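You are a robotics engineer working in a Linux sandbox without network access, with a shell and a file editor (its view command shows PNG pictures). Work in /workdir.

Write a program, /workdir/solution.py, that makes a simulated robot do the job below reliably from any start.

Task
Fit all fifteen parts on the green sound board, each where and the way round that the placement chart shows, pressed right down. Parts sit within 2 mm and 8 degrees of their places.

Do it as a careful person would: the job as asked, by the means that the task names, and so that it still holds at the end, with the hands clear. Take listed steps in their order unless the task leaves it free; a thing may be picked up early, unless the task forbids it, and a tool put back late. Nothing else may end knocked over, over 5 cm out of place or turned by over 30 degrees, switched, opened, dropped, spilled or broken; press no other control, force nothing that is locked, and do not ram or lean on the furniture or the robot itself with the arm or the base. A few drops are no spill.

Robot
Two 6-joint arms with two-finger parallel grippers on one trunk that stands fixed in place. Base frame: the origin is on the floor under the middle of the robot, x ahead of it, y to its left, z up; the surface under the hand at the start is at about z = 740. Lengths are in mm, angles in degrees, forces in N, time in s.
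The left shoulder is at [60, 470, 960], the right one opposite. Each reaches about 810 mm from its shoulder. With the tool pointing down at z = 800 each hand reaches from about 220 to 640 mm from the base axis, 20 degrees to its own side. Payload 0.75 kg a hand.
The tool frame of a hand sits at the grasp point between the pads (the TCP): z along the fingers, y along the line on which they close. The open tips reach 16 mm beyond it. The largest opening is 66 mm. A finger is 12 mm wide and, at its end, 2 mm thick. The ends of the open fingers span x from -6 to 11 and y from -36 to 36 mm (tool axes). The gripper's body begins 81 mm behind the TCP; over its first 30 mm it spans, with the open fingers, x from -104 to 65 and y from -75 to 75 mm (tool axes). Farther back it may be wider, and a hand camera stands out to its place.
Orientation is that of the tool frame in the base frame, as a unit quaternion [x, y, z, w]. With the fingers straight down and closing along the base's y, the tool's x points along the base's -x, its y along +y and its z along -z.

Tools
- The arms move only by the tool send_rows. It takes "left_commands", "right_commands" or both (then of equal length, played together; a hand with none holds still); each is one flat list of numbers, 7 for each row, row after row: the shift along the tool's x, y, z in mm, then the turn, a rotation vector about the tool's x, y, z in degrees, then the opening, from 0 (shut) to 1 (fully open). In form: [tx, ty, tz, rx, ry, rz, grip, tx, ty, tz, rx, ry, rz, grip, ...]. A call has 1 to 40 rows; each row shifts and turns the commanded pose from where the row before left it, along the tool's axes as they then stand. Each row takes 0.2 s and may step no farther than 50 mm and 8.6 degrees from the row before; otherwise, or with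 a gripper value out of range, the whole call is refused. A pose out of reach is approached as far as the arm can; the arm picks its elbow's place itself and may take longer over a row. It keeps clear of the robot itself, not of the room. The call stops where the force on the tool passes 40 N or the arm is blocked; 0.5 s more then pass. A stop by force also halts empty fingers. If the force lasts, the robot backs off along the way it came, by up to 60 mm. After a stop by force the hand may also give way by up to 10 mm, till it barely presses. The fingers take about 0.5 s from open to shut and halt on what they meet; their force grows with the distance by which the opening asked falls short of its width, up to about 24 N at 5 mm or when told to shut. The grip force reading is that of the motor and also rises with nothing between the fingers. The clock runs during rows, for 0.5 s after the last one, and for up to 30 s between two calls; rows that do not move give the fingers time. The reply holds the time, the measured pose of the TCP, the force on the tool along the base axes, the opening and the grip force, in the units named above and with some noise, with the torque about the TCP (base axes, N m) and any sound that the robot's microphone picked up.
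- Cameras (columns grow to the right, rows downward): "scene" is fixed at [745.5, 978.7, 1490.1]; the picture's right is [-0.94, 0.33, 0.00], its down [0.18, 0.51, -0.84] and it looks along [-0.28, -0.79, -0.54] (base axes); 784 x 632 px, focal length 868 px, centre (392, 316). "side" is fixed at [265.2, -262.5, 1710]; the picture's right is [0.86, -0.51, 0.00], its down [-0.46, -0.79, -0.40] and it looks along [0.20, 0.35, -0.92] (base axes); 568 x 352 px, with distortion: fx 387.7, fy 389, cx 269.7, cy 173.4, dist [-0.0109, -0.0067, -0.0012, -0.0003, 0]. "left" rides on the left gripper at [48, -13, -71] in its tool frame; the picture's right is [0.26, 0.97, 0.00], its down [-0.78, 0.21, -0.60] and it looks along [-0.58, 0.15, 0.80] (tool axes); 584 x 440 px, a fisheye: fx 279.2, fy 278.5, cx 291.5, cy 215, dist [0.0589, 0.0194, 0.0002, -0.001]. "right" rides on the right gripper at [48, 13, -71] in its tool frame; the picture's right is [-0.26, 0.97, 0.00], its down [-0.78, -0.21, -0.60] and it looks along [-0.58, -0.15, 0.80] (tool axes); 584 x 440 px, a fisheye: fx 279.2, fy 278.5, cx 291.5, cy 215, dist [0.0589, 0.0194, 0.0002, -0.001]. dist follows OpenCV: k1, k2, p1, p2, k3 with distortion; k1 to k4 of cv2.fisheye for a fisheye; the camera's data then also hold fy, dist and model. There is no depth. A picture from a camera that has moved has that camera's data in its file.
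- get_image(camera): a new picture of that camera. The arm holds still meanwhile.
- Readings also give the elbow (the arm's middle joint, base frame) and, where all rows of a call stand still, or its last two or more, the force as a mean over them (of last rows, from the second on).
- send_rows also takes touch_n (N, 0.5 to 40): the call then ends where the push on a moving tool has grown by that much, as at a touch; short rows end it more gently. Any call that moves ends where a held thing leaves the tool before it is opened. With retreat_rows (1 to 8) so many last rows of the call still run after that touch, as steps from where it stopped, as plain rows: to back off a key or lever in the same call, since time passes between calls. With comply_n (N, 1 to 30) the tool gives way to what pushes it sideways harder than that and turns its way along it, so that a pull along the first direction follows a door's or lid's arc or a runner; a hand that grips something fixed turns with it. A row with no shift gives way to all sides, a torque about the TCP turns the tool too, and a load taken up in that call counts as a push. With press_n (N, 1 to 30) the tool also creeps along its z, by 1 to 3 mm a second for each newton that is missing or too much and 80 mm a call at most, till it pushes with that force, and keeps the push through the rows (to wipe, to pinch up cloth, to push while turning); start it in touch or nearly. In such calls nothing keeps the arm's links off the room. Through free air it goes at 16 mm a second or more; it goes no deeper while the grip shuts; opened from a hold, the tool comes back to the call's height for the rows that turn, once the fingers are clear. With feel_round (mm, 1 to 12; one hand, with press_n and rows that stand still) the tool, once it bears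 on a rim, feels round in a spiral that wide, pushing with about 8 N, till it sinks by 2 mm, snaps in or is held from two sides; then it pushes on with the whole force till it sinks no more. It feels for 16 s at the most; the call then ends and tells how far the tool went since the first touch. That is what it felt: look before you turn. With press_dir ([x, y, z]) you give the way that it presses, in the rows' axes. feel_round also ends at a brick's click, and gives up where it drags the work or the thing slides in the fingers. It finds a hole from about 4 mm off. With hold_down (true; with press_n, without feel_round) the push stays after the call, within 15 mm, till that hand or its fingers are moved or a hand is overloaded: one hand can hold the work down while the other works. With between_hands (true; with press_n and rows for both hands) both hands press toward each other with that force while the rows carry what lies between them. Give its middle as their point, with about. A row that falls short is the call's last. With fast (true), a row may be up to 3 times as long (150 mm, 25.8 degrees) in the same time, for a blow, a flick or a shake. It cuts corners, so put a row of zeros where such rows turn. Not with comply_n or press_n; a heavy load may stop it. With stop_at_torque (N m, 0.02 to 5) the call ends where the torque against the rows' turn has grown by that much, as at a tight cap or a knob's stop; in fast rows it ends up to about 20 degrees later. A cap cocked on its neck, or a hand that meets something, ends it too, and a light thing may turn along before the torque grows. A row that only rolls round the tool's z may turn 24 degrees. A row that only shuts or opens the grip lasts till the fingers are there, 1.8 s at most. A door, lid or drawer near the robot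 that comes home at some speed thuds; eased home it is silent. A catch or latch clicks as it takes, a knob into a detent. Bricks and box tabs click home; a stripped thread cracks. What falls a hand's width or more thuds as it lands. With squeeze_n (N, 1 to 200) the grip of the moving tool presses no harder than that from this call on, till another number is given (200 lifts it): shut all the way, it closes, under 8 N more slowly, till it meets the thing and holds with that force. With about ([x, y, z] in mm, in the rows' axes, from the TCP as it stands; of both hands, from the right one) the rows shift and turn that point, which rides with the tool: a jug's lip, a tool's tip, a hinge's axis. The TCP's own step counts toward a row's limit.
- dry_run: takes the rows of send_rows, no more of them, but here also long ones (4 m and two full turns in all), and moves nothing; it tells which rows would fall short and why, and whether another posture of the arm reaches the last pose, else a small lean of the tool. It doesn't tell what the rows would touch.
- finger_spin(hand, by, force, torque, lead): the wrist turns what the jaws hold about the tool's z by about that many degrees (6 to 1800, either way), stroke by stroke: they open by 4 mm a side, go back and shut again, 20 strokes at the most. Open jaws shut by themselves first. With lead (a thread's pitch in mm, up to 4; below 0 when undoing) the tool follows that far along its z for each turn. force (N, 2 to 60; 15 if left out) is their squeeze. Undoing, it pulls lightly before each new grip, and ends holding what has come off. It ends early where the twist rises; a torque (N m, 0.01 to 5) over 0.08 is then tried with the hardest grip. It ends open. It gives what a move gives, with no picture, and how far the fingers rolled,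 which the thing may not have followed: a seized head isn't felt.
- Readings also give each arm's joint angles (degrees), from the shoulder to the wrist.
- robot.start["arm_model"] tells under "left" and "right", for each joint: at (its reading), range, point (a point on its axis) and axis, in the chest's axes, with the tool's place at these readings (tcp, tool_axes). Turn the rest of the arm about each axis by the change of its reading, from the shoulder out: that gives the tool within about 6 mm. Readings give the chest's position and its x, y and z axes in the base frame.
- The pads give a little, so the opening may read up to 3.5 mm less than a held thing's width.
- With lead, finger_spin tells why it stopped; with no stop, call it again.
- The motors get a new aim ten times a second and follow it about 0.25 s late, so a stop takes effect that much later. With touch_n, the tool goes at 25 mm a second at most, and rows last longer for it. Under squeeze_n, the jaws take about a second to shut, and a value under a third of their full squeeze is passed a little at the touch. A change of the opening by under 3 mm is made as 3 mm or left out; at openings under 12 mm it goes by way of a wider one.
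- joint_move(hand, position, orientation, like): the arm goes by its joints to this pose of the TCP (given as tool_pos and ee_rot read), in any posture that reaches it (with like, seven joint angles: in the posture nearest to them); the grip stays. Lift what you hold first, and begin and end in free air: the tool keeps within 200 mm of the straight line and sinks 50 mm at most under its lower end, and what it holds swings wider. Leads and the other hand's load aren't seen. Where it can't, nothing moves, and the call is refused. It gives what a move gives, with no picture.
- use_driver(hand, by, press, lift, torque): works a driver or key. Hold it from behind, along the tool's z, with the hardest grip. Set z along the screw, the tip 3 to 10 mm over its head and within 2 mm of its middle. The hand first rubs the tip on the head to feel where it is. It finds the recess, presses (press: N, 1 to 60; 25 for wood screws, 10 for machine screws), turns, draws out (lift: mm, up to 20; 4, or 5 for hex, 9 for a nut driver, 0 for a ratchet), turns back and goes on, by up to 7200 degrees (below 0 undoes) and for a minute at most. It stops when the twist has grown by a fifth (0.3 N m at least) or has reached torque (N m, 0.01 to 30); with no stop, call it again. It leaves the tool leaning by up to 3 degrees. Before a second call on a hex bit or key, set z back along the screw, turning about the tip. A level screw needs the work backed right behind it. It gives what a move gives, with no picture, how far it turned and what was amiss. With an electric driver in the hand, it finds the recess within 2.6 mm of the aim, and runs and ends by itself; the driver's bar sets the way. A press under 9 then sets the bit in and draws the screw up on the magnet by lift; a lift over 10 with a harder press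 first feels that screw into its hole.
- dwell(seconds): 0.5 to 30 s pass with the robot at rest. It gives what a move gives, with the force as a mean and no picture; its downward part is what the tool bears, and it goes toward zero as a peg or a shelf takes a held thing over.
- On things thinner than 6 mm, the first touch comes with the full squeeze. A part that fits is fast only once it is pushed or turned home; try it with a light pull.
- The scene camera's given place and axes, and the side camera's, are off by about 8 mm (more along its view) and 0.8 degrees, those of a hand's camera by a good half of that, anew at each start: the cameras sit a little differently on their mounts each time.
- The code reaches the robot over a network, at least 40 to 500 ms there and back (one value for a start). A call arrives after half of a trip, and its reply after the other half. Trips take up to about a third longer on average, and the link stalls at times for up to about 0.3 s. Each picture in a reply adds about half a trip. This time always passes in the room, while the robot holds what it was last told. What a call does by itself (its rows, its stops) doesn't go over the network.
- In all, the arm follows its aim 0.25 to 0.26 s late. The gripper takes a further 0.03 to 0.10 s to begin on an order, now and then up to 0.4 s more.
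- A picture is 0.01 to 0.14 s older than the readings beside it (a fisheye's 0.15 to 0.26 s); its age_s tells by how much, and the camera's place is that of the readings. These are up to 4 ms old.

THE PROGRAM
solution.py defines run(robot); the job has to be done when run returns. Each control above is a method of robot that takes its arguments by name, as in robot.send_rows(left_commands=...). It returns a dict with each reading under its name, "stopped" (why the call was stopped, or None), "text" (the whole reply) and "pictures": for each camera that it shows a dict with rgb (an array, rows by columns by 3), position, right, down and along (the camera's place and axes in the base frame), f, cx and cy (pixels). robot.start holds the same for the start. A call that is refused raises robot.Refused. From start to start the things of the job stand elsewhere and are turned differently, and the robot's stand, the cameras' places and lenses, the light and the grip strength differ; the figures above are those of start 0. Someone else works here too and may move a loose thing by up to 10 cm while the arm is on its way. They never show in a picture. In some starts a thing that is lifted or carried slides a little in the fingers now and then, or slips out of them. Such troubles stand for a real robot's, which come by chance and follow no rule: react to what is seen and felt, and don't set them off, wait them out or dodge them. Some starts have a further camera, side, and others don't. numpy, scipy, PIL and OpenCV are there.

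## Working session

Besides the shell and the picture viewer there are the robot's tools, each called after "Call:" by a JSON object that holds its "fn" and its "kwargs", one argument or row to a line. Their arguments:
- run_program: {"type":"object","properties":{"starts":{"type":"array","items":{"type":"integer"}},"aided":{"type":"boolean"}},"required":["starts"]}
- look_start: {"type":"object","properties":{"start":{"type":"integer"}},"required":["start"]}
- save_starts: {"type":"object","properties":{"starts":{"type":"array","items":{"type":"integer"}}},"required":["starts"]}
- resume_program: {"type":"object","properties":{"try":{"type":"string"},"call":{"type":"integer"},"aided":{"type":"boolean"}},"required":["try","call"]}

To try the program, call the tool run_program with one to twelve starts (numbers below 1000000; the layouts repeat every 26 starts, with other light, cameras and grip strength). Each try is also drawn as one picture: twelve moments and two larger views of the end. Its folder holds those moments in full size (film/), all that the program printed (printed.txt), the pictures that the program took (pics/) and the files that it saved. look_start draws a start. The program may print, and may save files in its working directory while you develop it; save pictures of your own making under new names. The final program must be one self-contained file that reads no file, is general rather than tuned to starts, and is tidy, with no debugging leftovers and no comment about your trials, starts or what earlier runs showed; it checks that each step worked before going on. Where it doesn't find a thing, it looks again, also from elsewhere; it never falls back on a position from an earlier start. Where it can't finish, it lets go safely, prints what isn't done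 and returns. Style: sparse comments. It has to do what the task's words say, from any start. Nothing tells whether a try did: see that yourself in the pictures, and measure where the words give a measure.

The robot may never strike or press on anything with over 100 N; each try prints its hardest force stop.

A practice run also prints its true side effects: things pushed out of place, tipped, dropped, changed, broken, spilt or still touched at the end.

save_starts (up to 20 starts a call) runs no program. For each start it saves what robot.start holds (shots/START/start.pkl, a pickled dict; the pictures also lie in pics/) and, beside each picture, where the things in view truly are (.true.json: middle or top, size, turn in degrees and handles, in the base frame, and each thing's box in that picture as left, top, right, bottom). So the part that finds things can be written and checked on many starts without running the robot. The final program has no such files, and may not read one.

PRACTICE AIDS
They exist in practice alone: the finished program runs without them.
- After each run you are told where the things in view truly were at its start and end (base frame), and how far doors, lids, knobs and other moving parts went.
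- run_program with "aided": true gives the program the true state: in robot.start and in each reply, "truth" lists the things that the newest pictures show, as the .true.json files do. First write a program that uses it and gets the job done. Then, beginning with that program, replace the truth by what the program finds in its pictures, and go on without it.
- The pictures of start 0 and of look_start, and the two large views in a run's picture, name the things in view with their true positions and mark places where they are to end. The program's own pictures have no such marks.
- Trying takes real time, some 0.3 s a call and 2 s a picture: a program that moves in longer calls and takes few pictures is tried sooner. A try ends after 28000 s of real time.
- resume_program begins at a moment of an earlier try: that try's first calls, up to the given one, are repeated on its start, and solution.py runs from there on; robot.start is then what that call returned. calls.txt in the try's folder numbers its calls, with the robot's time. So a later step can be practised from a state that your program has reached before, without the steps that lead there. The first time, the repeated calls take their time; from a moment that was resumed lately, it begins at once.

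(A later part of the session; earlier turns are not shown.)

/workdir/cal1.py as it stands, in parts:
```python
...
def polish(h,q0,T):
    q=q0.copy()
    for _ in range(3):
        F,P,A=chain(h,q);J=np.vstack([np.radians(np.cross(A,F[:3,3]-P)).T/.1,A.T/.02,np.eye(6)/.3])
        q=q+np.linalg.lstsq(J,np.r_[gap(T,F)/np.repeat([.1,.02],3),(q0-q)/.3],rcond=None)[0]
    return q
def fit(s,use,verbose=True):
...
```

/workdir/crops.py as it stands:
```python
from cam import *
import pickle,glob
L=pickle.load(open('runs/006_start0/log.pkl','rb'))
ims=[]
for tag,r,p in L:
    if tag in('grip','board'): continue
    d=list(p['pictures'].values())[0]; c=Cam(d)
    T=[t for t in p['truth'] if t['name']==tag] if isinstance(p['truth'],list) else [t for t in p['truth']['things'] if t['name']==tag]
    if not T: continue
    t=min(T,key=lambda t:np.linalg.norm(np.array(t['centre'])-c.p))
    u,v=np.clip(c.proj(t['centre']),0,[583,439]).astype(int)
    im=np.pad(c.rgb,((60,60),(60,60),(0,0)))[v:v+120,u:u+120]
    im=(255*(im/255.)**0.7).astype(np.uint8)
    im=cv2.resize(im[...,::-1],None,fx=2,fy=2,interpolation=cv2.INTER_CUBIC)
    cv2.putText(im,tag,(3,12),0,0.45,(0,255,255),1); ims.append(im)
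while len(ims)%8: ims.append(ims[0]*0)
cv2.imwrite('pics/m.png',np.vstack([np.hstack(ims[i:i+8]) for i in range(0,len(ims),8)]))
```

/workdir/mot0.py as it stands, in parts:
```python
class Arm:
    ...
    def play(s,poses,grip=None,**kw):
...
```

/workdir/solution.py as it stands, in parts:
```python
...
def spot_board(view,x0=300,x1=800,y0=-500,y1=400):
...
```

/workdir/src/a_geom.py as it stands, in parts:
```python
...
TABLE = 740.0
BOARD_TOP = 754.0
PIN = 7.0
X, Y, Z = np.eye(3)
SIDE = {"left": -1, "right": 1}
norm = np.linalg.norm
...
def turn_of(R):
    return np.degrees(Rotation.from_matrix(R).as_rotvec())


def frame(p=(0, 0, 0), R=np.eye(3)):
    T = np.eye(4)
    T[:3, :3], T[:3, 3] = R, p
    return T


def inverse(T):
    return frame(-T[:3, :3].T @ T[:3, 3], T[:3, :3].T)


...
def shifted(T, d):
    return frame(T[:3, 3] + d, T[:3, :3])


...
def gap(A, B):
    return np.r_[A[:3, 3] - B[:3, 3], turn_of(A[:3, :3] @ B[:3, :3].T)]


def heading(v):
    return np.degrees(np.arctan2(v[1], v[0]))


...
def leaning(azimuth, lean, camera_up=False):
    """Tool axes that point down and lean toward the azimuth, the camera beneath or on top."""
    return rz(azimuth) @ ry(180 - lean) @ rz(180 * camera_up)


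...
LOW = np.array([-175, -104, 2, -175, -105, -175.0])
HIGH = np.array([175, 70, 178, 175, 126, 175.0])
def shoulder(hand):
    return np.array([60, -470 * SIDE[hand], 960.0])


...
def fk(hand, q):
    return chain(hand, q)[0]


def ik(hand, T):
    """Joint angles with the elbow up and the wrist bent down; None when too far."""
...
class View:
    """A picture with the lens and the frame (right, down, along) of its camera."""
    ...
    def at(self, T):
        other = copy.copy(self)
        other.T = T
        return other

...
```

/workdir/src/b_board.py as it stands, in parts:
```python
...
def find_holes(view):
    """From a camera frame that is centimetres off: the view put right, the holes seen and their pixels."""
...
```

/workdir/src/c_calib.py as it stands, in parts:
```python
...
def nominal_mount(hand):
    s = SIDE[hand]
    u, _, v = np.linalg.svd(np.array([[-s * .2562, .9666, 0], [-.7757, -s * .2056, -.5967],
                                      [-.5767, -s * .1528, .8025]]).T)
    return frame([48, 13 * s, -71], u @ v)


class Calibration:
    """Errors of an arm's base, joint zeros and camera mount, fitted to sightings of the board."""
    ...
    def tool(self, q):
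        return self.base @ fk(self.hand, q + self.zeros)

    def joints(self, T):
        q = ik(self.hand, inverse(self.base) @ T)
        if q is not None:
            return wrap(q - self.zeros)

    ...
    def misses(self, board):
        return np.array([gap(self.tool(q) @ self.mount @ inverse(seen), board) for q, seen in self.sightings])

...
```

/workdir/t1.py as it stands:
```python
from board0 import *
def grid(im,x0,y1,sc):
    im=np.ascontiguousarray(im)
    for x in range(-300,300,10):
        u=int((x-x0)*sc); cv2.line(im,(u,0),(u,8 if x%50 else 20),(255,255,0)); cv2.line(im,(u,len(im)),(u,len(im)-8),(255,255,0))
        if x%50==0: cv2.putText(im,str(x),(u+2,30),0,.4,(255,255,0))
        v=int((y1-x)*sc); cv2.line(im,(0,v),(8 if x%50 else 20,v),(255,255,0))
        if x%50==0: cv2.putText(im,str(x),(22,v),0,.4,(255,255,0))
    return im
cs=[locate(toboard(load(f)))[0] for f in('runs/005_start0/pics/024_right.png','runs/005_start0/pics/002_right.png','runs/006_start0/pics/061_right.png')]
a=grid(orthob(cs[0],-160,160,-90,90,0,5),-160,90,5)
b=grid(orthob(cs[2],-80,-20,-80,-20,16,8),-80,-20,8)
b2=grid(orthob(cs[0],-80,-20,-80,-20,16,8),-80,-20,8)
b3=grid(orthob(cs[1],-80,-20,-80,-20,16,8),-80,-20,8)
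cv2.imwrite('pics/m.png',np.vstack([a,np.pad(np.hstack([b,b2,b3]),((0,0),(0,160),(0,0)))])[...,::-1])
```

View /tmp/m.png

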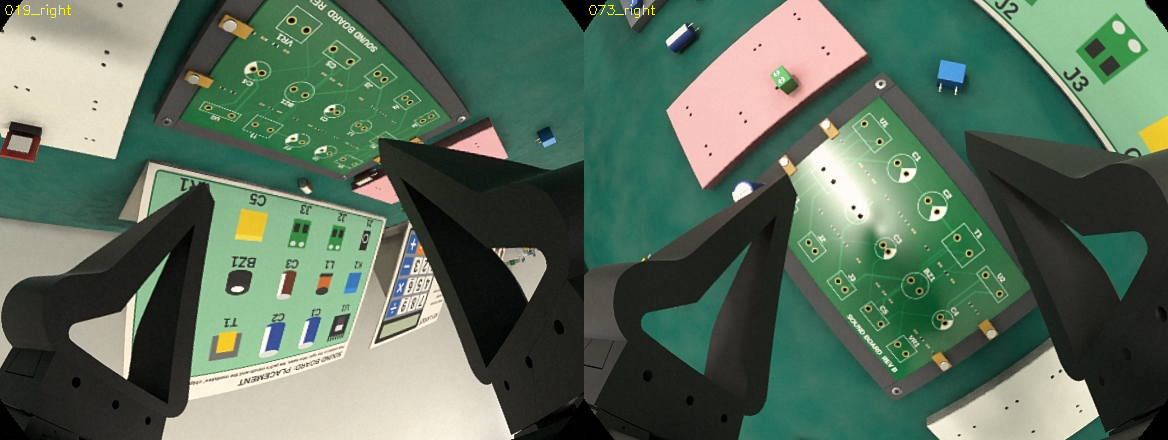

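```bash
cd /workdir && mkdir -p old && mv an5*.py ba.p* base.py board0.py cam.py crops.py e[0-9]*.py kin0.py mot0.py sheet.py t1.py tab.py cal1.py old/ && cat > src/d_arm.py <<'E'


# ---------------------------------------------------------------- an arm

class Setback(Exception):
    """A step did not work; the arm is where the step left it."""


class Arm:
    """Moves by joint angles, allowing for the joints' sag and play."""

    PLAY = np.array([.15, .85, .3, .3, .28, .35])
    STIFFNESS = np.array([43, 265, 227, 30, 37, 10.0])
    REST = np.array([0, -10, 100, 0, 85, 0.0])

    def __init__(self, robot, hand):
        self.robot, self.hand, self.cal = robot, hand, Calibration(hand)
        self.opening, self.load = WIDEST, None
        self.read(robot.start)
        self.aim, self.way, self.sag = self.q.copy(), np.zeros(6), np.array([0, -.45, .1, 0, 0, 0])
        camera = fk(hand, self.q) @ nominal_mount(hand)
        self.camera_bias = np.array(robot.start["pictures"][hand]["position"]) - camera[:3, 3]

    def read(self, reply):
        h = self.hand
        T = frame(reply[h + "_tool_pos"], Rotation.from_quat(reply[h + "_ee_rot"]).as_matrix())
        self.q = self.cal.polish(np.array(reply[h + "_joint angles"])[[0, 1, 3, 4, 5, 6]], T)
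        self.width, self.text = reply[h + "_width"], reply.get("text", "")

    @property
    def pose(self):
        return self.cal.tool(self.q)

    def rows_to(self, aim, pace):
        count = 1
        while True:
            poses = [fk(self.hand, q) for q in np.linspace(self.aim, aim, count + 1)]
            steps = [inverse(a) @ b for a, b in zip(poses, poses[1:])]
            rows = [np.r_[s[:3, 3], turn_of(s[:3, :3]), self.opening / WIDEST] for s in steps]
            excess = max(max(norm(r[:3]) / pace, norm(r[3:6]) / 8.5) for r in rows)
            if excess <= 1:
                return rows
            count = int(count * excess) + 1

    def send(self, aims, pace=48, rest=0, **options):
        rows = []
        for aim in aims:
            rows += self.rows_to(aim, pace)
            self.aim = aim
        rows += [np.r_[np.zeros(6), self.opening / WIDEST]] * rest
        for i in range(0, len(rows), 40):
            reply = self.robot.send_rows(**{self.hand + "_commands": np.ravel(rows[i:i + 40]).tolist()}, **options)
            self.read(reply)
            if reply["stopped"]:
                self.aim, self.way = self.q.copy(), np.zeros(6)
                raise Setback(f"{self.hand} arm stopped: {reply['stopped']}")

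    def follow(self, path, pace=48, rest=0):
        """Go through these joint angles."""
        aims, last, start = [], self.q, self.q
        for q in path:
            self.way = np.where(abs(q - last) > .025, np.sign(q - last), self.way)
            aims.append(q + self.sag + self.PLAY * self.way)
            last = q
        self.send(aims, pace, rest)
        moved = (self.q - start) * self.way > .04 if len(path) == 1 else abs(last - path[-2]) > .1
        self.sag = np.where(moved, self.aim - self.q - self.PLAY * self.way, self.sag)

    def look(self):
        view = View(self.robot.get_image(camera=self.hand)["pictures"][self.hand])
        read = shifted(view.T, -self.camera_bias) @ inverse(nominal_mount(self.hand))
        self.q = view.q = self.cal.polish(self.q, read)
        view.T, view.hand, view.width = self.pose @ self.cal.mount, self.hand, self.width
        return view
E
sed -i 's/^PIN = 7.0/PIN = 7.0\nWIDEST = 66.0/' src/a_geom.py
cat > build.py <<'E'
import sys,glob
# build.py [extra files]: solution.py = src modules + extras
open('/workdir/solution.py','w').write(''.join(open(f).read() for f in sorted(glob.glob('/workdir/src/[a-y]_*.py'))+sys.argv[1:]))
E
cat > x1.py <<'E'

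import pickle
def reach_ok(q, m=4):
    return q is not None and (q > LOW + m).all() and (q < HIGH - m).all() and q[4] > 15 and q[2] > 18
def aim_camera(arm, target, az, lean, up, dist, pixel):
    R = leaning(az, lean, up); M = arm.cal.mount
    d = R @ M[:3, :3] @ np.r_[pixel, 1]; d /= norm(d)
    return frame(target - d * dist - R @ M[:3, 3], R), d
def hop(arm, q, rest=4):
    path = [q]
    low = min(arm.cal.tool(k)[2, 3] for k in np.linspace(arm.q, q, 12))
    if abs(q - arm.q).max() > 35 or low < min(arm.pose[2, 3], arm.cal.tool(q)[2, 3]) - 5:
        a, b = arm.q.copy(), q.copy(); a[1] -= 12; b[1] -= 12; path = [a, b, q]
    arm.follow(path, rest=rest)
def run(robot):
    np.set_printoptions(precision=2, suppress=True, linewidth=200)
    board = max((spot_board(View(d)) for d in robot.start["pictures"].values()), key=lambda b: b[0])[1]
    board = frame(board[:3, 3])
    arms = {h: Arm(robot, h) for h in SIDE}
    log = dict(views=[], settle=[], truth={})
    for a in arms.values(): a.follow([a.REST])
    rng = np.random.default_rng(0)
    def note(tag, v, arm):
        log['views'].append((tag, dict(v.__dict__)))
    first = True
    for h in ('right', 'left') if board[1, 3] < 0 else ('left', 'right'):
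        arm = arms[h]; cands = []
        radial = heading(board[:3, 3] - shoulder(h))
        for k in range(6000):
            up = k % 2; dist = rng.uniform(150, 330)
            T, d = aim_camera(arm, board[:3, 3], radial + rng.uniform(-70, 70), rng.uniform(10, 60), up, dist, [0, -.45 + .3 * up])
            q = ik(h, T)
            if reach_ok(q) and T[2, 3] > 835 and T[0, 3] < board[0, 3] + 60 and d[2] < -.5: cands.append((dist / (-d[2]) ** .5, up, q))
        chosen = []
        for up in (0, 1):
            c = sorted([x for x in cands if x[1] == up], key=lambda x: x[0]); c = c[:max(30, len(c) // 3)]
            Q = np.array([x[2] for x in c]); pick = [Q[0]]
            while len(pick) < 4: pick.append(Q[np.min([norm((Q - p) * [2, 1, 1, 1, 2, 1], axis=1) for p in pick], 0).argmax()])
            chosen += sorted(pick, key=lambda q: q[5]); print(h, up, len(c), c[0][0], c[-1][0])
        seen = []
        for q in chosen:
            hop(arm, q); v = arm.look(); note('cal', v, arm)
            got = find_holes(v.at(inverse(board) @ v.T))
            print(h, q.round(), got and len(got[1]))
            if got:
                if first:
                    B = v.T @ inverse(got[0].T); board = frame(np.r_[B[:2, 3], BOARD_TOP]); first = False
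                arm.cal.sightings.append((v.q, got[0].T)); arm.cal.fit(board)
        print(h, board[:3, 3], arm.cal.x, abs(arm.cal.misses(board)).max(0))
        hop(arm, arm.REST)
    log['board'] = board; log['cal'] = {h: (a.cal.x, a.cal.sightings) for h, a in arms.items()}
    things = {}
    for cam in robot.start['pictures']:
        if cam in SIDE: continue
        r = robot.get_image(camera=cam); note('fixed', View(r['pictures'][cam]), None)
        for t in r['truth']: things[t['name'], tuple(t['centre'])] = t
    for t in robot.start['truth']: things[t['name'], tuple(t['centre'])] = t
    log['truth'] = list(things.values())
    parts = [t for t in things.values() if 'key' not in t['name'] and 'tray' not in t['name'] and 'size' in t and max(t['size']) < 50]
    for h, arm in arms.items():
        for y in ((150, 330) if h == 'left' else (-60, -250, -440)):
            for x in (380, 600):
                for lean in range(30, 70, 5):
                    p = np.array([x, y, TABLE]); T, d = aim_camera(arm, p, heading(p - shoulder(h)), lean, True, 300, [0, -.1]); q = arm.cal.joints(T)
                    if reach_ok(q): hop(arm, q); note('survey', arm.look(), arm); break
        mine = [t for t in parts if (t['centre'][1] > -20) == (h == 'left')]
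        jobs = []
        for t in mine:
            p = np.array(t['centre']); radial = heading(p - shoulder(h))
            for up, daz, lean, dist, px in ((1, 0, 35, 140, -.3), (0, -50, 35, 140, -.45), (0, 50, 35, 140, -.45)):
                for k in np.linspace(1, 0, 6):
                    T, d = aim_camera(arm, p, radial + daz * k, lean + 15 * (1 - k), up, dist + 30 * (1 - k), [0, px]); q = arm.cal.joints(T)
                    if reach_ok(q) and T[2, 3] > 795 and T[0, 3] < board[0, 3] + 135: jobs.append((-up, p[1] * (1 - 2 * up), t, T, q)); break
        for n, (_, _, t, T, q) in enumerate(sorted(jobs, key=lambda j: j[:2])):
            hop(arm, q, 2 if n % 3 == 0 else 4)
            if n % 3 == 0:
                errs = [gap(arm.pose, T)]
                for k in range(4): arm.follow([q]); errs.append(gap(arm.pose, T))
                log['settle'].append((q, np.array(errs))); print(norm(np.array(errs)[:, :3], axis=1), norm(np.array(errs)[:, 3:], axis=1))
            note((t['name'], tuple(t['centre'])), arm.look(), arm)
        hop(arm, arm.REST)
        pickle.dump(log, open('log.pkl', 'wb'))
E
python build.py x1.py && python -c "
exec(open('solution.py').read())"
```

```text
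(no output)
```

Call:
{"fn": "run_program", "kwargs": {
  "starts": [0,2,4,9,13,22],
  "aided": true
}}

```text
start 0: the program crashed; ended at 77 s after 30 calls; force stops 1, the hardest at 40 N; side effects: none; picture: runs/020_start0/film.png
truly, at the start (base frame, mm): buzzer middle [490.0, 264.0, 749.0], turned -2.0 degrees; power jack middle [636.0, -32.0, 745.0], turned 77.0 degrees; relay middle [332.0, -81.0, 748.0], turned 80.0 degrees; terminal block middle [557.0, 265.0, 746.0], turned 180.0 degrees; terminal block middle [473.0, 27.0, 758.0], turned -168.0 degrees; film capacitor middle [650.0, -228.0, 744.0], turned 150.0 degrees; choke coil middle [400.0, -265.0, 747.0], turned 159.0 degrees; volume control middle [622.0, 41.0, 747.0], turned -57.0 degrees; audio transformer middle [397.0, -166.0, 749.0], turned 146.0 degrees; small capacitor middle [606.0, 288.0, 746.0], turned 165.0 degrees; small capacitor middle [588.0, -306.0, 746.0], turned 51.0 degrees; voice module middle [588.0, -235.0, 762.0], turned -90.0 degrees; large capacitor middle [377.0, 263.0, 749.0], turned 170.0 degrees; large capacitor middle [410.0, -49.0, 749.0], turned -45.0 degrees; amplifier module middle [340.0, -32.0, 747.0], turned -64.0 degrees; minus key middle [456.0, 400.0, 755.0], turned -109.0 degrees
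truly, at the end (base frame, mm): buzzer middle [490.0, 264.0, 749.0], turned -2.0 degrees; power jack middle [636.0, -32.0, 745.0], turned 77.0 degrees; relay middle [332.0, -81.0, 748.0], turned 80.0 degrees; terminal block middle [557.0, 265.0, 746.0], turned 180.0 degrees; terminal block middle [473.0, 27.0, 758.0], turned -168.0 degrees; film capacitor middle [650.0, -228.0, 744.0], turned 150.0 degrees; choke coil middle [400.0, -265.0, 747.0], turned 159.0 degrees; volume control middle [622.0, 41.0, 747.0], turned -57.0 degrees; audio transformer middle [397.0, -166.0, 749.0], turned 146.0 degrees; small capacitor middle [606.0, 288.0, 746.0], turned 165.0 degrees; small capacitor middle [588.0, -306.0, 746.0], turned 51.0 degrees; voice module middle [588.0, -235.0, 762.0], turned -90.0 degrees; large capacitor middle [377.0, 263.0, 749.0], turned 170.0 degrees; large capacitor middle [410.0, -49.0, 749.0], turned -45.0 degrees; amplifier module middle [340.0, -32.0, 747.0], turned -64.0 degrees; white parts tray middle [522.0, -210.0, 746.0], turned -90.0 degrees
right 0 583 165.55444209016548 258.9330562582478
right 1 535 168.56173747911131 231.51887793665145
right [ 36.  34.  95.  54.  16. -67.] 19
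right [ 41.  60.  36.   5.  69. -19.] 23
right [ 49.  35.  96. -63.  17.  78.] 22
right [ 62.  62.  41. -45.  77.  95.] 19
right [  43.   51.   55.   -5.   51. -169.] 26
right [  43.   31.  109. -168.   20.   -9.] 24
right [ 40.  33. 108. 168.  21.   9.] 15
right [ 40.  34.  88.  13.  16. 163.] 17
right [512.42  -3.16 754.  ] [-20.49  14.48   2.18   0.23   0.12  -1.01  -0.     0.28  -0.3    2.9   -2.68  -1.24   5.4   -2.18  -6.24  -0.03  -0.29   0.  ] [0.65 0.42 0.82 0.16 0.14 0.17]
left 0 534 165.70813948288725 264.0345556870617
left 1 480 168.0956724467142 230.39967219220011
left [ 40.  36.  93.  57.  17. -71.] 22
left [46. 66. 24.  1. 75. -3.] 27
left [ 65.  63.  40. -47.  76.  94.] 26
Traceback (most recent call last):
  File "solution.py", line 490, in run
    hop(arm, q); v = arm.look(); note('cal', v, arm)
    ~~~^^^^^^^^
  File "solution.py", line 462, in hop
    arm.follow(path, rest=rest)
    ~~~~~~~~~~^^^^^^^^^^^^^^^^^
  File "solution.py", line 439, in follow
    self.send(aims, pace, rest)
    ~~~~~~~~~^^^^^^^^^^^^^^^^^^
  File "solution.py", line 430, in send
    raise Setback(f"{self.hand} arm stopped: {reply['stopped']}")
<run_path>.Setback: left arm stopped: stopped in row 7 (left hand): the force on the tool passed its limit at 40 N (the readings are from after the stop); the commanded pose is now the measured one

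start 2: the program crashed; ended at 330 s after 138 calls; force stops 1, the hardest at 40 N; side effects: none; picture: runs/020_start2/film.png
truly, at the start (base frame, mm): buzzer middle [429.0, -76.0, 748.0], turned 91.0 degrees; power jack middle [321.0, -40.0, 745.0], turned -138.0 degrees; relay middle [383.0, 216.0, 748.0], turned -83.0 degrees; terminal block middle [617.0, 286.0, 746.0], turned -168.0 degrees; terminal block middle [567.0, 314.0, 746.0], turned 68.0 degrees; film capacitor middle [340.0, -1.0, 744.0], turned 81.0 degrees; choke coil middle [621.0, -319.0, 747.0], turned 157.0 degrees; volume control middle [519.0, 256.0, 747.0], turned 25.0 degrees; audio transformer middle [499.0, -336.0, 749.0], turned 144.0 degrees; small capacitor middle [580.0, 108.0, 746.0], turned -179.0 degrees; small capacitor middle [639.0, 66.0, 746.0], turned 62.0 degrees; voice module middle [639.0, -218.0, 762.0], turned -90.0 degrees; large capacitor middle [436.0, 306.0, 749.0], turned -62.0 degrees; large capacitor middle [302.0, -204.0, 749.0], turned -30.0 degrees; amplifier module middle [424.0, -154.0, 747.0], turned 31.0 degrees; pink parts tray middle [522.0, 170.0, 746.0], turned -90.0 degrees
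truly, at the end (base frame, mm): buzzer middle [429.0, -76.0, 748.0], turned 91.0 degrees; power jack middle [321.0, -40.0, 745.0], turned -138.0 degrees; relay middle [383.0, 216.0, 748.0], turned -83.0 degrees; terminal block middle [617.0, 286.0, 746.0], turned -168.0 degrees; terminal block middle [567.0, 314.0, 746.0], turned 68.0 degrees; film capacitor middle [340.0, -1.0, 744.0], turned 81.0 degrees; choke coil middle [621.0, -319.0, 747.0], turned 157.0 degrees; volume control middle [519.0, 256.0, 747.0], turned 25.0 degrees; audio transformer middle [499.0, -336.0, 749.0], turned 144.0 degrees; small capacitor middle [580.0, 108.0, 746.0], turned -179.0 degrees; small capacitor middle [639.0, 66.0, 746.0], turned 62.0 degrees; voice module middle [639.0, -218.0, 762.0], turned -90.0 degrees; large capacitor middle [436.0, 306.0, 749.0], turned -62.0 degrees; large capacitor middle [302.0, -204.0, 749.0], turned -30.0 degrees; amplifier module middle [424.0, -154.0, 747.0], turned 31.0 degrees; clear key middle [456.0, 450.0, 755.0], turned -16.0 degrees
left 0 533 165.55444209016548 263.0018696595916
left 1 499 168.56173747911131 231.63228826510283
left [ 25.  65.  37.  47.  76. -93.] None
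left [ 37.  36.  92.  58.  18. -73.] 25
left [45. 64. 28. -5. 74. 17.] 25
left [ 50.  35.  92. -49.  17.  62.] 24
left [  44.   35.   86.  -10.   16. -167.] 29
left [ 62.  64.  32. -48.  82. -88.] 28
left [ 41.  32. 106. 161.  19.  15.] 28
left [ 42.  55.  48.   5.  55. 167.] 29
left [533.85 -16.34 754.  ] [12.51 -0.13  3.05  0.2   0.03 -0.99  0.    0.31 -0.09 -4.06  0.84  1.24 -0.04  1.32 -2.92 -0.42  0.35 -0.02] [0.61 0.35 0.49 0.1  0.08 0.22]
right 0 528 168.15126117192224 264.75782889436533
right 1 459 168.75120510470978 230.45570085998958
right [ 33.  37.  92.  71.  24. -93.] 27
right [ 25.  66.  34.  46.  78. -92.] 29
right [44. 58. 40. -3. 64. 10.] 24
right [ 49.  36.  93. -57.  16.  70.] 27
right [  44.   38.   82.   -7.   20. -170.] 26
right [  45.   35.  102. -157.   16.  -18.] 27
right [ 40.  32. 105. 158.  16.  17.] 29
right [ 40.  54.  49.  14.  53. 148.] 29
right [533.85 -16.34 754.  ] [-4.91 -2.    7.88 -1.32  0.09  1.43  0.    1.13 -1.54 -2.53 -4.93  2.76  1.86  0.11 -3.63  0.21 -0.07  0.03] [0.55 0.43 0.23 0.14 0.15 0.12]
[1.05 1.82 6.14 1.   1.38] [2.05 2.11 2.11 0.46 0.37]
[10.7   1.34  2.63  3.52  4.11] [1.   0.64 0.76 0.99 1.09]
[6.13 9.64 6.97 3.43 3.46] [0.83 1.5  0.97 0.77 0.47]
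[3.03 1.73 1.83 0.71 1.2 ] [0.59 0.2  0.6  0.65 0.83]
[1.93 2.51 6.31 2.4  2.41] [0.53 0.47 0.71 0.45 0.28]
[3.2  3.56 1.87 3.85 1.04] [0.99 0.85 0.79 1.57 0.79]
[328.21 409.3  407.85 663.08 725.02] [ 66.34  87.81  87.33 107.01 131.67]
Traceback (most recent call last):
  File "solution.py", line 526, in run
    for k in range(4): arm.follow([q]); errs.append(gap(arm.pose, T))
                       ~~~~~~~~~~^^^^^
  File "solution.py", line 439, in follow
    self.send(aims, pace, rest)
    ~~~~~~~~~^^^^^^^^^^^^^^^^^^
  File "solution.py", line 430, in send
    raise Setback(f"{self.hand} arm stopped: {reply['stopped']}")
<run_path>.Setback: right arm stopped: stopped in row 9 (right hand): the force on the tool passed its limit at 40 N (the readings are from after the stop); the commanded pose is now the measured one

start 4: the program ran to its end; ended at 461 s after 198 calls; force stops 0; side effects: none; picture: runs/020_start4/film.png
truly, at the start (base frame, mm): buzzer middle [481.0, 184.0, 749.0], turned -18.0 degrees; power jack middle [438.0, -81.0, 750.0], turned 174.0 degrees; relay middle [378.0, -184.0, 748.0], turned 178.0 degrees; terminal block middle [304.0, -128.0, 746.0], turned 88.0 degrees; terminal block middle [633.0, -29.0, 746.0], turned -168.0 degrees; film capacitor middle [524.0, -240.0, 744.0], turned 142.0 degrees; choke coil middle [347.0, -246.0, 747.0], turned -163.0 degrees; volume control middle [378.0, -87.0, 747.0], turned -23.0 degrees; audio transformer middle [597.0, -421.0, 749.0], turned -3.0 degrees; small capacitor middle [429.0, -19.0, 746.0], turned 21.0 degrees; small capacitor middle [618.0, -215.0, 746.0], turned 57.0 degrees; voice module middle [588.0, -335.0, 762.0], turned -90.0 degrees; large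 capacitor middle [407.0, 162.0, 749.0], turned -40.0 degrees; large capacitor middle [371.0, -133.0, 749.0], turned -21.0 degrees; amplifier module middle [320.0, -356.0, 747.0], turned -3.0 degrees; white parts tray middle [522.0, -310.0, 746.0], turned -90.0 degrees
truly, at the end (base frame, mm): buzzer middle [481.0, 184.0, 749.0], turned -18.0 degrees; power jack middle [438.0, -81.0, 750.0], turned 174.0 degrees; relay middle [378.0, -184.0, 748.0], turned 178.0 degrees; terminal block middle [304.0, -128.0, 746.0], turned 88.0 degrees; terminal block middle [633.0, -29.0, 746.0], turned -168.0 degrees; film capacitor middle [524.0, -240.0, 744.0], turned 142.0 degrees; choke coil middle [317.0, -164.0, 748.0], turned -116.0 degrees; volume control middle [378.0, -87.0, 747.0], turned -23.0 degrees; audio transformer middle [597.0, -421.0, 749.0], turned -3.0 degrees; small capacitor middle [429.0, -19.0, 746.0], turned 21.0 degrees; small capacitor middle [618.0, -215.0, 746.0], turned 57.0 degrees; voice module middle [588.0, -335.0, 762.0], turned -90.0 degrees; large capacitor middle [407.0, 162.0, 749.0], turned -40.0 degrees; large capacitor middle [371.0, -133.0, 749.0], turned -21.0 degrees; amplifier module middle [320.0, -356.0, 747.0], turned -3.0 degrees; clear key middle [456.0, 350.0, 755.0], turned -16.0 degrees
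right 0 682 164.43798886031271 253.437935536741
right 1 759 168.56173747911131 231.96112822581185
right [ 27.  27. 109.  76.  20. -97.] 26
right [ 22.  45.  59.  28.  75. -91.] 24
right [38. 47. 60. -5. 64. 26.] 23
right [ 45.  26. 112. -90.  16. 106.] 27
right [  38.   38.   80.   -6.   39. -167.] 26
right [  40.   24.  120. -157.   21.  -16.] 28
right [ 34.  28. 116. 163.  18.  12.] 30
right [ 36.  48.  51.   2.  69. 170.] 27
right [ 509.06 -110.59  754.  ] [-21.68   7.12  -0.46   0.08  -0.51  -0.79  -0.     0.44  -0.05   2.42  -2.26   0.43  -2.98  -0.99   4.5    0.02  -0.74   0.01] [0.34 0.32 0.46 0.07 0.08 0.05]
left 0 256 200.11118459020392 291.48513964288003
left 1 187 177.246084214526 246.01292000302422
left [ 37.  64.  39.  47.  58. -77.] 22
left [ 48.  45.  75.  35.  19. -44.] 22
left [ 55.  60.  41. -10.  46.  17.] 30
left [ 61.  44.  76. -50.  25.  66.] 19
left [  53.   60.   43.   -7.   39. -169.] 29
left [  57.   43.   84. -113.   15.  -58.] 30
left [34. 65. 39. 63. 59. 92.] 30
left [ 50.  45.  70.  10.  16. 168.] 28
left [ 509.06 -110.59  754.  ] [-17.06   9.11  -0.3   -0.07  -0.23   0.28  -0.     0.38  -0.38   0.55  -0.42   2.04   4.74   4.12   1.32  -0.15   0.19  -0.05] [0.26 0.2  0.21 0.06 0.1  0.03]
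[8.24 7.52 2.89 0.79 1.69] [0.43 0.57 1.4  1.17 0.37]
[4.14 4.79 2.72 4.38 3.76] [0.99 1.17 0.5  1.   0.8 ]
[4.63 1.44 3.13 1.37 3.04] [0.69 0.64 0.94 1.13 0.78]
[1.54 1.1  4.48 4.83 6.35] [0.38 0.69 1.03 1.25 1.02]
[7.59 3.54 1.65 2.68 0.75] [1.02 0.33 0.24 0.31 0.23]
[29.21 28.4  28.4  28.4  28.31] [6.03 5.92 5.93 5.93 5.92]
[19.54 20.69  2.43  5.74  5.01] [6.92 6.49 1.03 1.2  0.87]
[32.51 38.69  2.01  0.97  1.37] [10.15 10.7   0.77  0.41  0.52]
[28.8  27.09 26.55  4.66  3.84] [ 8.6   8.55 12.28  1.25  0.96]
[27.38 28.33  5.09  4.97  1.74] [7.93 7.78 1.27 0.81 0.49]
[34.3  41.92 28.32 29.95 28.63] [11.06 11.19 12.95 13.84 13.25]
[47.15 35.56 33.24  6.34  0.91] [17.96 14.39  8.76  1.33  1.09]
[33.59 24.63 21.9   2.13  1.37] [9.04 7.97 5.87 0.42 0.1 ]
[22.87 16.15  3.38  1.55  7.22] [7.11 6.34 0.63 0.83 1.04]

start 9: the program ran to its end; ended at 380 s after 170 calls; force stops 0; side effects: none; picture: runs/020_start9/film.png
truly, at the start (base frame, mm): buzzer middle [485.0, 136.0, 749.0], turned 47.0 degrees; power jack middle [727.0, -270.0, 745.0], turned 6.0 degrees; relay middle [377.0, 10.0, 748.0], turned 45.0 degrees; terminal block middle [537.0, 161.0, 746.0], turned 140.0 degrees; terminal block middle [451.0, -216.0, 746.0], turned 81.0 degrees; film capacitor middle [440.0, -26.0, 744.0], turned 100.0 degrees; choke coil middle [570.0, -444.0, 747.0], turned -26.0 degrees; volume control middle [578.0, 0.0, 748.0], turned 147.0 degrees; audio transformer middle [633.0, -423.0, 749.0], turned -97.0 degrees; small capacitor middle [587.0, -240.0, 746.0], turned 95.0 degrees; small capacitor middle [417.0, -344.0, 746.0], turned -62.0 degrees; voice module middle [638.0, -335.0, 762.0], turned -90.0 degrees; large capacitor middle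 [434.0, -166.0, 749.0], turned -9.0 degrees; large capacitor middle [695.0, -385.0, 749.0], turned -84.0 degrees; amplifier module middle [385.0, -66.0, 747.0], turned 30.0 degrees; pink parts tray middle [572.0, 70.0, 746.0], turned -90.0 degrees
truly, at the end (base frame, mm): buzzer middle [485.0, 136.0, 749.0], turned 47.0 degrees; power jack middle [727.0, -270.0, 745.0], turned 6.0 degrees; relay middle [377.0, 10.0, 748.0], turned 45.0 degrees; terminal block middle [537.0, 161.0, 746.0], turned 140.0 degrees; terminal block middle [451.0, -216.0, 746.0], turned 81.0 degrees; film capacitor middle [452.0, 27.0, 744.0], turned 99.0 degrees; choke coil middle [570.0, -444.0, 747.0], turned -26.0 degrees; volume control middle [578.0, 0.0, 748.0], turned 147.0 degrees; audio transformer middle [633.0, -423.0, 749.0], turned -97.0 degrees; small capacitor middle [587.0, -240.0, 746.0], turned 95.0 degrees; small capacitor middle [417.0, -344.0, 746.0], turned -62.0 degrees; voice module middle [638.0, -335.0, 762.0], turned -90.0 degrees; large capacitor middle [434.0, -166.0, 749.0], turned -9.0 degrees; large capacitor middle [695.0, -385.0, 749.0], turned -84.0 degrees; amplifier module middle [385.0, -66.0, 747.0], turned 30.0 degrees; clear key middle [506.0, 350.0, 755.0], turned -16.0 degrees
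right 0 671 164.43798886031271 253.2297481360814
right 1 656 168.56173747911131 230.31908560108627
right [ 17.  58.  44.  39.  79. -95.] 24
right [ 26.  31. 100.  65.  20. -85.] 25
right [36. 57. 40. -4. 74. 26.] 28
right [ 42.  31. 103. -75.  16.  90.] 27
right [  36.   45.   67.   -5.   45. -168.] 26
right [  38.   28.  112. -152.   17.  -21.] 28
right [ 32.  30. 115. 169.  25.   7.] 28
right [ 34.  63.  26.   3.  79. 166.] 29
right [ 573.93 -130.29  754.  ] [ -0.97 -11.09  -0.39   0.12   0.15  -0.19  -0.     0.1   -0.44   0.5   -0.28  -1.33  -3.09  -0.85  11.07  -0.39  -0.23  -0.01] [0.18 0.19 0.19 0.09 0.05 0.02]
left 0 123 237.57294073076358 324.8834481786089
left 1 75 199.83304839825968 269.1837628402987
left [ 36.  62.  34.  38.  56. -61.] 25
left [49. 64. 35.  3. 39. -4.] 22
left [ 55.  48.  66. -29.  24.  38.] 26
left [ 63.  59.  44. -43.  48.  65.] 26
left [  53.   60.   51.  -43.   17. -130.] 26
left [  62.   65.   30.  -49.   53. -113.] 29
left [ 40.  63.  44.  58.  31. 109.] 28
left [ 46.  58.  38.  10.  37. 167.] 30
left [ 573.93 -130.29  754.  ] [-10.29  -7.64   6.67   0.2    0.81   1.29  -0.    -0.13  -0.67   3.34  -2.5   -4.38  -1.83   3.61   6.69  -0.08  -0.47   0.03] [0.61 0.71 0.35 0.15 0.1  0.2 ]
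[10.15  8.91  8.9   8.53  4.45] [1.38 1.28 1.31 3.96 3.99]
[3.76 6.89 7.33 2.92 1.55] [1.14 1.37 0.87 0.6  0.46]
[6.66 8.57 0.59 2.71 0.75] [1.25 0.99 0.15 0.49 0.45]
[3.31 1.89 2.13 2.02 3.93] [0.85 0.5  0.42 0.98 0.76]
[12.83  2.17  5.09  1.46  1.85] [1.77 0.6  0.77 0.32 0.48]
[7.33 3.45 0.63 0.44 1.64] [0.53 0.87 0.35 0.17 0.52]
[7.9  1.9  2.4  1.71 1.89] [1.79 0.94 0.58 0.88 0.89]
[1.43 1.53 1.06 0.99 0.99] [0.41 0.36 0.18 0.34 0.48]
[5.08 8.1  8.11 3.14 0.67] [0.83 1.46 1.46 0.28 0.48]
[3.45 3.28 2.46 1.21 2.44] [0.77 0.34 0.39 0.25 0.98]
[3.13 2.09 3.11 1.16 0.96] [1.02 0.91 0.34 0.71 0.86]
[7.23 2.84 1.39 2.12 1.18] [1.21 0.42 0.33 0.39 0.36]

start 13: the program ran to its end; ended at 423 s after 166 calls; force stops 0; side effects: none; picture: runs/020_start13/film.png
truly, at the start (base frame, mm): buzzer middle [644.0, 168.0, 749.0], turned 43.0 degrees; power jack middle [442.0, -236.0, 749.0], turned 155.0 degrees; relay middle [634.0, 48.0, 748.0], turned 129.0 degrees; terminal block middle [528.0, 332.0, 746.0], turned -22.0 degrees; terminal block middle [537.0, 130.0, 756.0], turned 87.0 degrees; film capacitor middle [304.0, 110.0, 744.0], turned -85.0 degrees; choke coil middle [320.0, 64.0, 747.0], turned -108.0 degrees; volume control middle [389.0, 64.0, 747.0], turned 90.0 degrees; audio transformer middle [595.0, -327.0, 749.0], turned 142.0 degrees; small capacitor middle [382.0, 14.0, 746.0], turned -100.0 degrees; small capacitor middle [408.0, -306.0, 746.0], turned -116.0 degrees; voice module middle [606.0, -239.0, 762.0], turned -91.0 degrees; large capacitor middle [484.0, 281.0, 749.0], turned -10.0 degrees; large capacitor middle [468.0, 69.0, 765.0], turned 172.0 degrees; amplifier module middle [326.0, -144.0, 747.0],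 turned -145.0 degrees; minus key middle [456.0, 400.0, 755.0], turned -109.0 degrees
truly, at the end (base frame, mm): buzzer middle [644.0, 168.0, 749.0], turned 43.0 degrees; power jack middle [442.0, -236.0, 749.0], turned 155.0 degrees; relay middle [634.0, 48.0, 748.0], turned 129.0 degrees; terminal block middle [528.0, 332.0, 746.0], turned -22.0 degrees; terminal block middle [537.0, 130.0, 756.0], turned 87.0 degrees; film capacitor middle [304.0, 110.0, 744.0], turned -85.0 degrees; choke coil middle [320.0, 64.0, 747.0], turned -108.0 degrees; volume control middle [389.0, 64.0, 747.0], turned 90.0 degrees; audio transformer middle [595.0, -327.0, 749.0], turned 142.0 degrees; small capacitor middle [382.0, 14.0, 746.0], turned -100.0 degrees; small capacitor middle [408.0, -306.0, 746.0], turned -116.0 degrees; voice module middle [606.0, -239.0, 762.0], turned -91.0 degrees; large capacitor middle [484.0, 281.0, 749.0], turned -10.0 degrees; large capacitor middle [468.0, 69.0, 765.0], turned 172.0 degrees; amplifier module middle [326.0, -144.0, 747.0], turned -145.0 degrees; clear key middle [456.0, 450.0, 755.0], turned -16.0 degrees
left 0 515 167.68873462897764 263.97567290294
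left 1 479 168.56173747911131 232.7936819152628
left [ 26.  65.  32.  44.  79. -89.] 22
left [ 38.  37.  91.  57.  18. -71.] 25
left [44. 58. 40.  1. 63. -2.] 24
left [ 57.  38.  88. -60.  31.  86.] 27
left [  45.   36.   85.  -10.   17. -167.] 29
left [ 66.  65.  40. -59.  78. -79.] 27
left [ 41.  33. 105. 160.  19.  15.] 29
left [ 43.  56.  45.   5.  56. 167.] 27
left [525.07 -10.51 754.  ] [-3.59  8.16 -0.5   0.06  0.23 -0.46  0.   -0.17 -0.26 -1.61 -1.49  2.02 -4.94 -0.57  5.5   0.19 -0.33 -0.01] [0.32 0.38 0.27 0.09 0.07 0.08]
right 0 535 165.70813948288725 264.13348211877866
right 1 471 168.6787242755913 229.76667498837077
right [ 34.  37.  93.  72.  24. -94.] 27
right [44. 65. 26. -0. 74.  2.] 24
right [ 50.  36.  93. -58.  16.  71.] 22
right [ 63.  58.  50. -48.  68.  94.] 27
right [  53.   66.   28.  -27.   76. -109.] 27
right [  46.   35.  103. -158.   16.  -18.] 28
right [ 41.  37. 103. 161.  20.  14.] 26
right [ 43.  43.  76.   8.  24. 168.] 26
right [525.07 -10.51 754.  ] [ 5.12  9.39  0.55  0.02 -0.29  0.07  0.    0.35 -0.05 -0.3   0.67 -2.54 -2.08 -1.18 -4.   -0.04  0.05 -0.02] [0.16 0.22 0.27 0.08 0.04 0.04]
[7.85 8.68 7.69 4.7  3.22] [2.29 2.4  2.74 3.   0.54]
[ 7.63  7.27  7.71 13.93  4.41] [0.73 0.77 0.74 1.67 0.48]
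[11.28  5.44  6.76  6.56  6.71] [1.3  0.72 1.48 0.65 0.57]
[2.89 1.79 1.75 0.6  1.24] [0.8  0.83 0.94 0.63 0.46]
[0.41 4.09 0.6  1.79 1.42] [0.58 0.53 0.28 0.82 0.52]
[ 7.94 13.78  5.49  6.18  1.64] [1.35 1.77 0.71 0.49 0.43]
[2.91 4.87 3.3  2.29 2.85] [0.61 0.7  0.8  0.85 0.96]
[5.77 4.76 5.9  3.88 1.41] [1.78 1.83 1.82 0.81 0.45]
[6.48 5.41 2.54 2.23 2.34] [2.08 1.19 0.3  0.39 0.39]
[4.72 3.08 2.17 1.42 0.7 ] [1.77 1.64 1.09 0.25 0.17]
[1.12 7.44 3.14 2.7  4.83] [1.2  1.57 0.2  0.59 0.82]

start 22: the program ran to its end; ended at 449 s after 158 calls; force stops 0; side effects: none; picture: runs/020_start22/film.png
truly, at the start (base frame, mm): buzzer middle [585.0, -89.0, 749.0], turned 162.0 degrees; power jack middle [666.0, -527.0, 745.0], turned 144.0 degrees; relay middle [320.0, -315.0, 748.0], turned 46.0 degrees; terminal block middle [481.0, 102.0, 746.0], turned 157.0 degrees; terminal block middle [381.0, -224.0, 746.0], turned 175.0 degrees; film capacitor middle [539.0, -514.0, 744.0], turned 80.0 degrees; choke coil middle [613.0, -209.0, 747.0], turned -170.0 degrees; volume control middle [362.0, 30.0, 747.0], turned 105.0 degrees; audio transformer middle [616.0, -541.0, 749.0], turned 139.0 degrees; small capacitor middle [571.0, 98.0, 746.0], turned -162.0 degrees; small capacitor middle [296.0, -391.0, 746.0], turned -179.0 degrees; voice module middle [588.0, -435.0, 762.0], turned -90.0 degrees; large capacitor middle [476.0, -336.0, 749.0], turned -174.0 degrees; large capacitor middle [402.0, -172.0, 749.0], turned 158.0 degrees; amplifier module middle [347.0, -523.0, 747.0], turned 83.0 degrees; minus key middle [456.0, 200.0, 755.0], turned -109.0 degrees
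truly, at the end (base frame, mm): buzzer middle [585.0, -89.0, 749.0], turned 162.0 degrees; power jack middle [666.0, -527.0, 745.0], turned 144.0 degrees; relay middle [320.0, -315.0, 748.0], turned 46.0 degrees; terminal block middle [481.0, 102.0, 746.0], turned 157.0 degrees; terminal block middle [381.0, -224.0, 746.0], turned 175.0 degrees; film capacitor middle [539.0, -514.0, 744.0], turned 80.0 degrees; choke coil middle [613.0, -209.0, 747.0], turned -170.0 degrees; volume control middle [362.0, 30.0, 747.0], turned 105.0 degrees; audio transformer middle [616.0, -541.0, 749.0], turned 139.0 degrees; small capacitor middle [571.0, 98.0, 746.0], turned -162.0 degrees; small capacitor middle [296.0, -391.0, 746.0], turned -179.0 degrees; voice module middle [588.0, -435.0, 762.0], turned -90.0 degrees; large capacitor middle [476.0, -336.0, 749.0], turned -174.0 degrees; large capacitor middle [402.0, -172.0, 749.0], turned 158.0 degrees; amplifier module middle [347.0, -523.0, 747.0], turned 83.0 degrees; talking calculator middle [522.0, 400.0, 763.0], turned -90.0 degrees
right 0 678 164.43798886031271 254.31503669744725
right 1 789 168.56173747911131 232.93668744594842
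right [  16.   20.  121.   91.   20. -115.] 25
right [ 13.  35.  77.  25.  67. -92.] 28
right [28. 36. 80. -5. 55. 27.] 24
right [  36.   20.  124. -108.   17.  126.] 23
right [  28.   29.   96.   -7.   32. -166.] 28
right [  30.   18.  132. -161.   27.  -12.] 26
right [ 23.  21. 135. 171.  35.   4.] 30
right [ 25.  36.  73.   3.  58. 169.] 28
right [ 533.8  -205.21  754.  ] [-0.12 14.04 -0.69 -0.05 -0.41  0.63  0.    0.31 -0.   -1.36 -3.4   2.95  3.15  0.21 -4.7  -0.18 -0.32  0.03] [0.38 0.37 0.54 0.15 0.16 0.07]
left 0 66 284.9588159423738 356.2899341940852
left 1 35 229.45813235709082 279.45799860943583
left [ 46.  62.  27.  21.  58. -35.] 18
left [ 52.  64.  36.  12.  34. -16.] 19
left [ 61.  54.  51. -23.  33.  33.] 18
left [ 67.  65.  21. -27.  62.  44.] 15
left [  55.   63.   43.  -10.   16. -168.] 29
left [  58.   55.   54.  -40.   16. -135.] 29
left [  64.   61.   42.  -55.   36. -112.] 26
left [ 52.  55.  47.  13.  24. 164.] 27
left [ 533.8  -205.21  754.  ] [ 4.86 13.75  0.56  0.04 -0.41 -0.27  0.    0.57 -0.02 -1.12 -1.73 -2.62 -1.38  1.96  5.01 -0.33  0.26  0.02] [0.17 0.41 0.31 0.08 0.09 0.08]
[6.36 2.37 3.02 1.12 0.82] [0.74 0.35 0.35 0.29 0.23]
[1.06 2.61 2.42 2.82 0.98] [0.35 0.23 0.49 0.75 0.21]
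[3.73 4.34 4.94 4.44 5.9 ] [0.46 0.55 0.93 0.62 1.16]
[6.48 3.13 3.18 2.08 3.29] [0.59 0.59 0.92 0.47 0.36]
[5.09 2.44 2.03 1.64 2.71] [1.12 0.84 0.84 0.64 0.36]
[6.59 2.72 1.66 3.32 1.81] [0.95 0.46 0.25 0.81 0.76]
[5.96 8.15 3.4  2.67 1.14] [0.75 1.12 0.52 1.11 0.68]
[4.42 2.45 2.27 4.57 4.34] [0.84 0.7  0.43 0.86 1.1 ]
[2.91 4.18 0.65 2.16 1.36] [0.93 0.71 0.7  0.35 0.24]
[1.37 2.51 3.12 3.06 2.66] [0.15 0.74 0.59 0.43 0.39]
```

```bash
cd /workdir && tail -n 5 runs/020_start0/calls.txt | cut -c1-260; echo; sed -n '95,140p' runs/020_start2/calls.txt | cut -c1-200; ls runs/020_start2
```

```text
26 68.9 s send_rows
27 69.0 s get_image
28 74.8 s send_rows
29 74.8 s get_image
30 77.4 s send_rows

95 243.7 s send_rows
96 244.0 s get_image
97 249.9 s send_rows
98 250.2 s get_image
99 256.4 s send_rows
100 256.6 s get_image
101 262.2 s send_rows
102 263.4 s send_rows
103 264.4 s send_rows
104 265.3 s send_rows
105 266.4 s send_rows
106 266.7 s get_image
107 271.4 s send_rows
108 272.6 s send_rows
109 281.4 s send_rows
110 284.8 s send_rows
111 285.1 s get_image
112 289.0 s send_rows
113 289.2 s get_image
114 290.4 s send_rows
115 290.6 s get_image
116 291.8 s send_rows
117 292.1 s get_image
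118 293.2 s send_rows
119 293.4 s get_image
120 294.6 s send_rows
121 296.6 s send_rows
122 296.8 s get_image
123 298.2 s send_rows
124 300.5 s send_rows
125 301.4 s send_rows
126 305.0 s send_rows
127 307.0 s send_rows
128 307.3 s get_image
129 308.6 s send_rows
130 310.2 s send_rows
131 310.5 s get_image
132 317.0 s send_rows
133 318.6 s send_rows
134 318.9 s get_image
135 324.5 s send_rows
136 325.4 s send_rows
137 327.1 s send_rows
138 330.1 s send_rows
calls.txt
film
film.png
log.pkl
pics
printed.txt
solution.py
```

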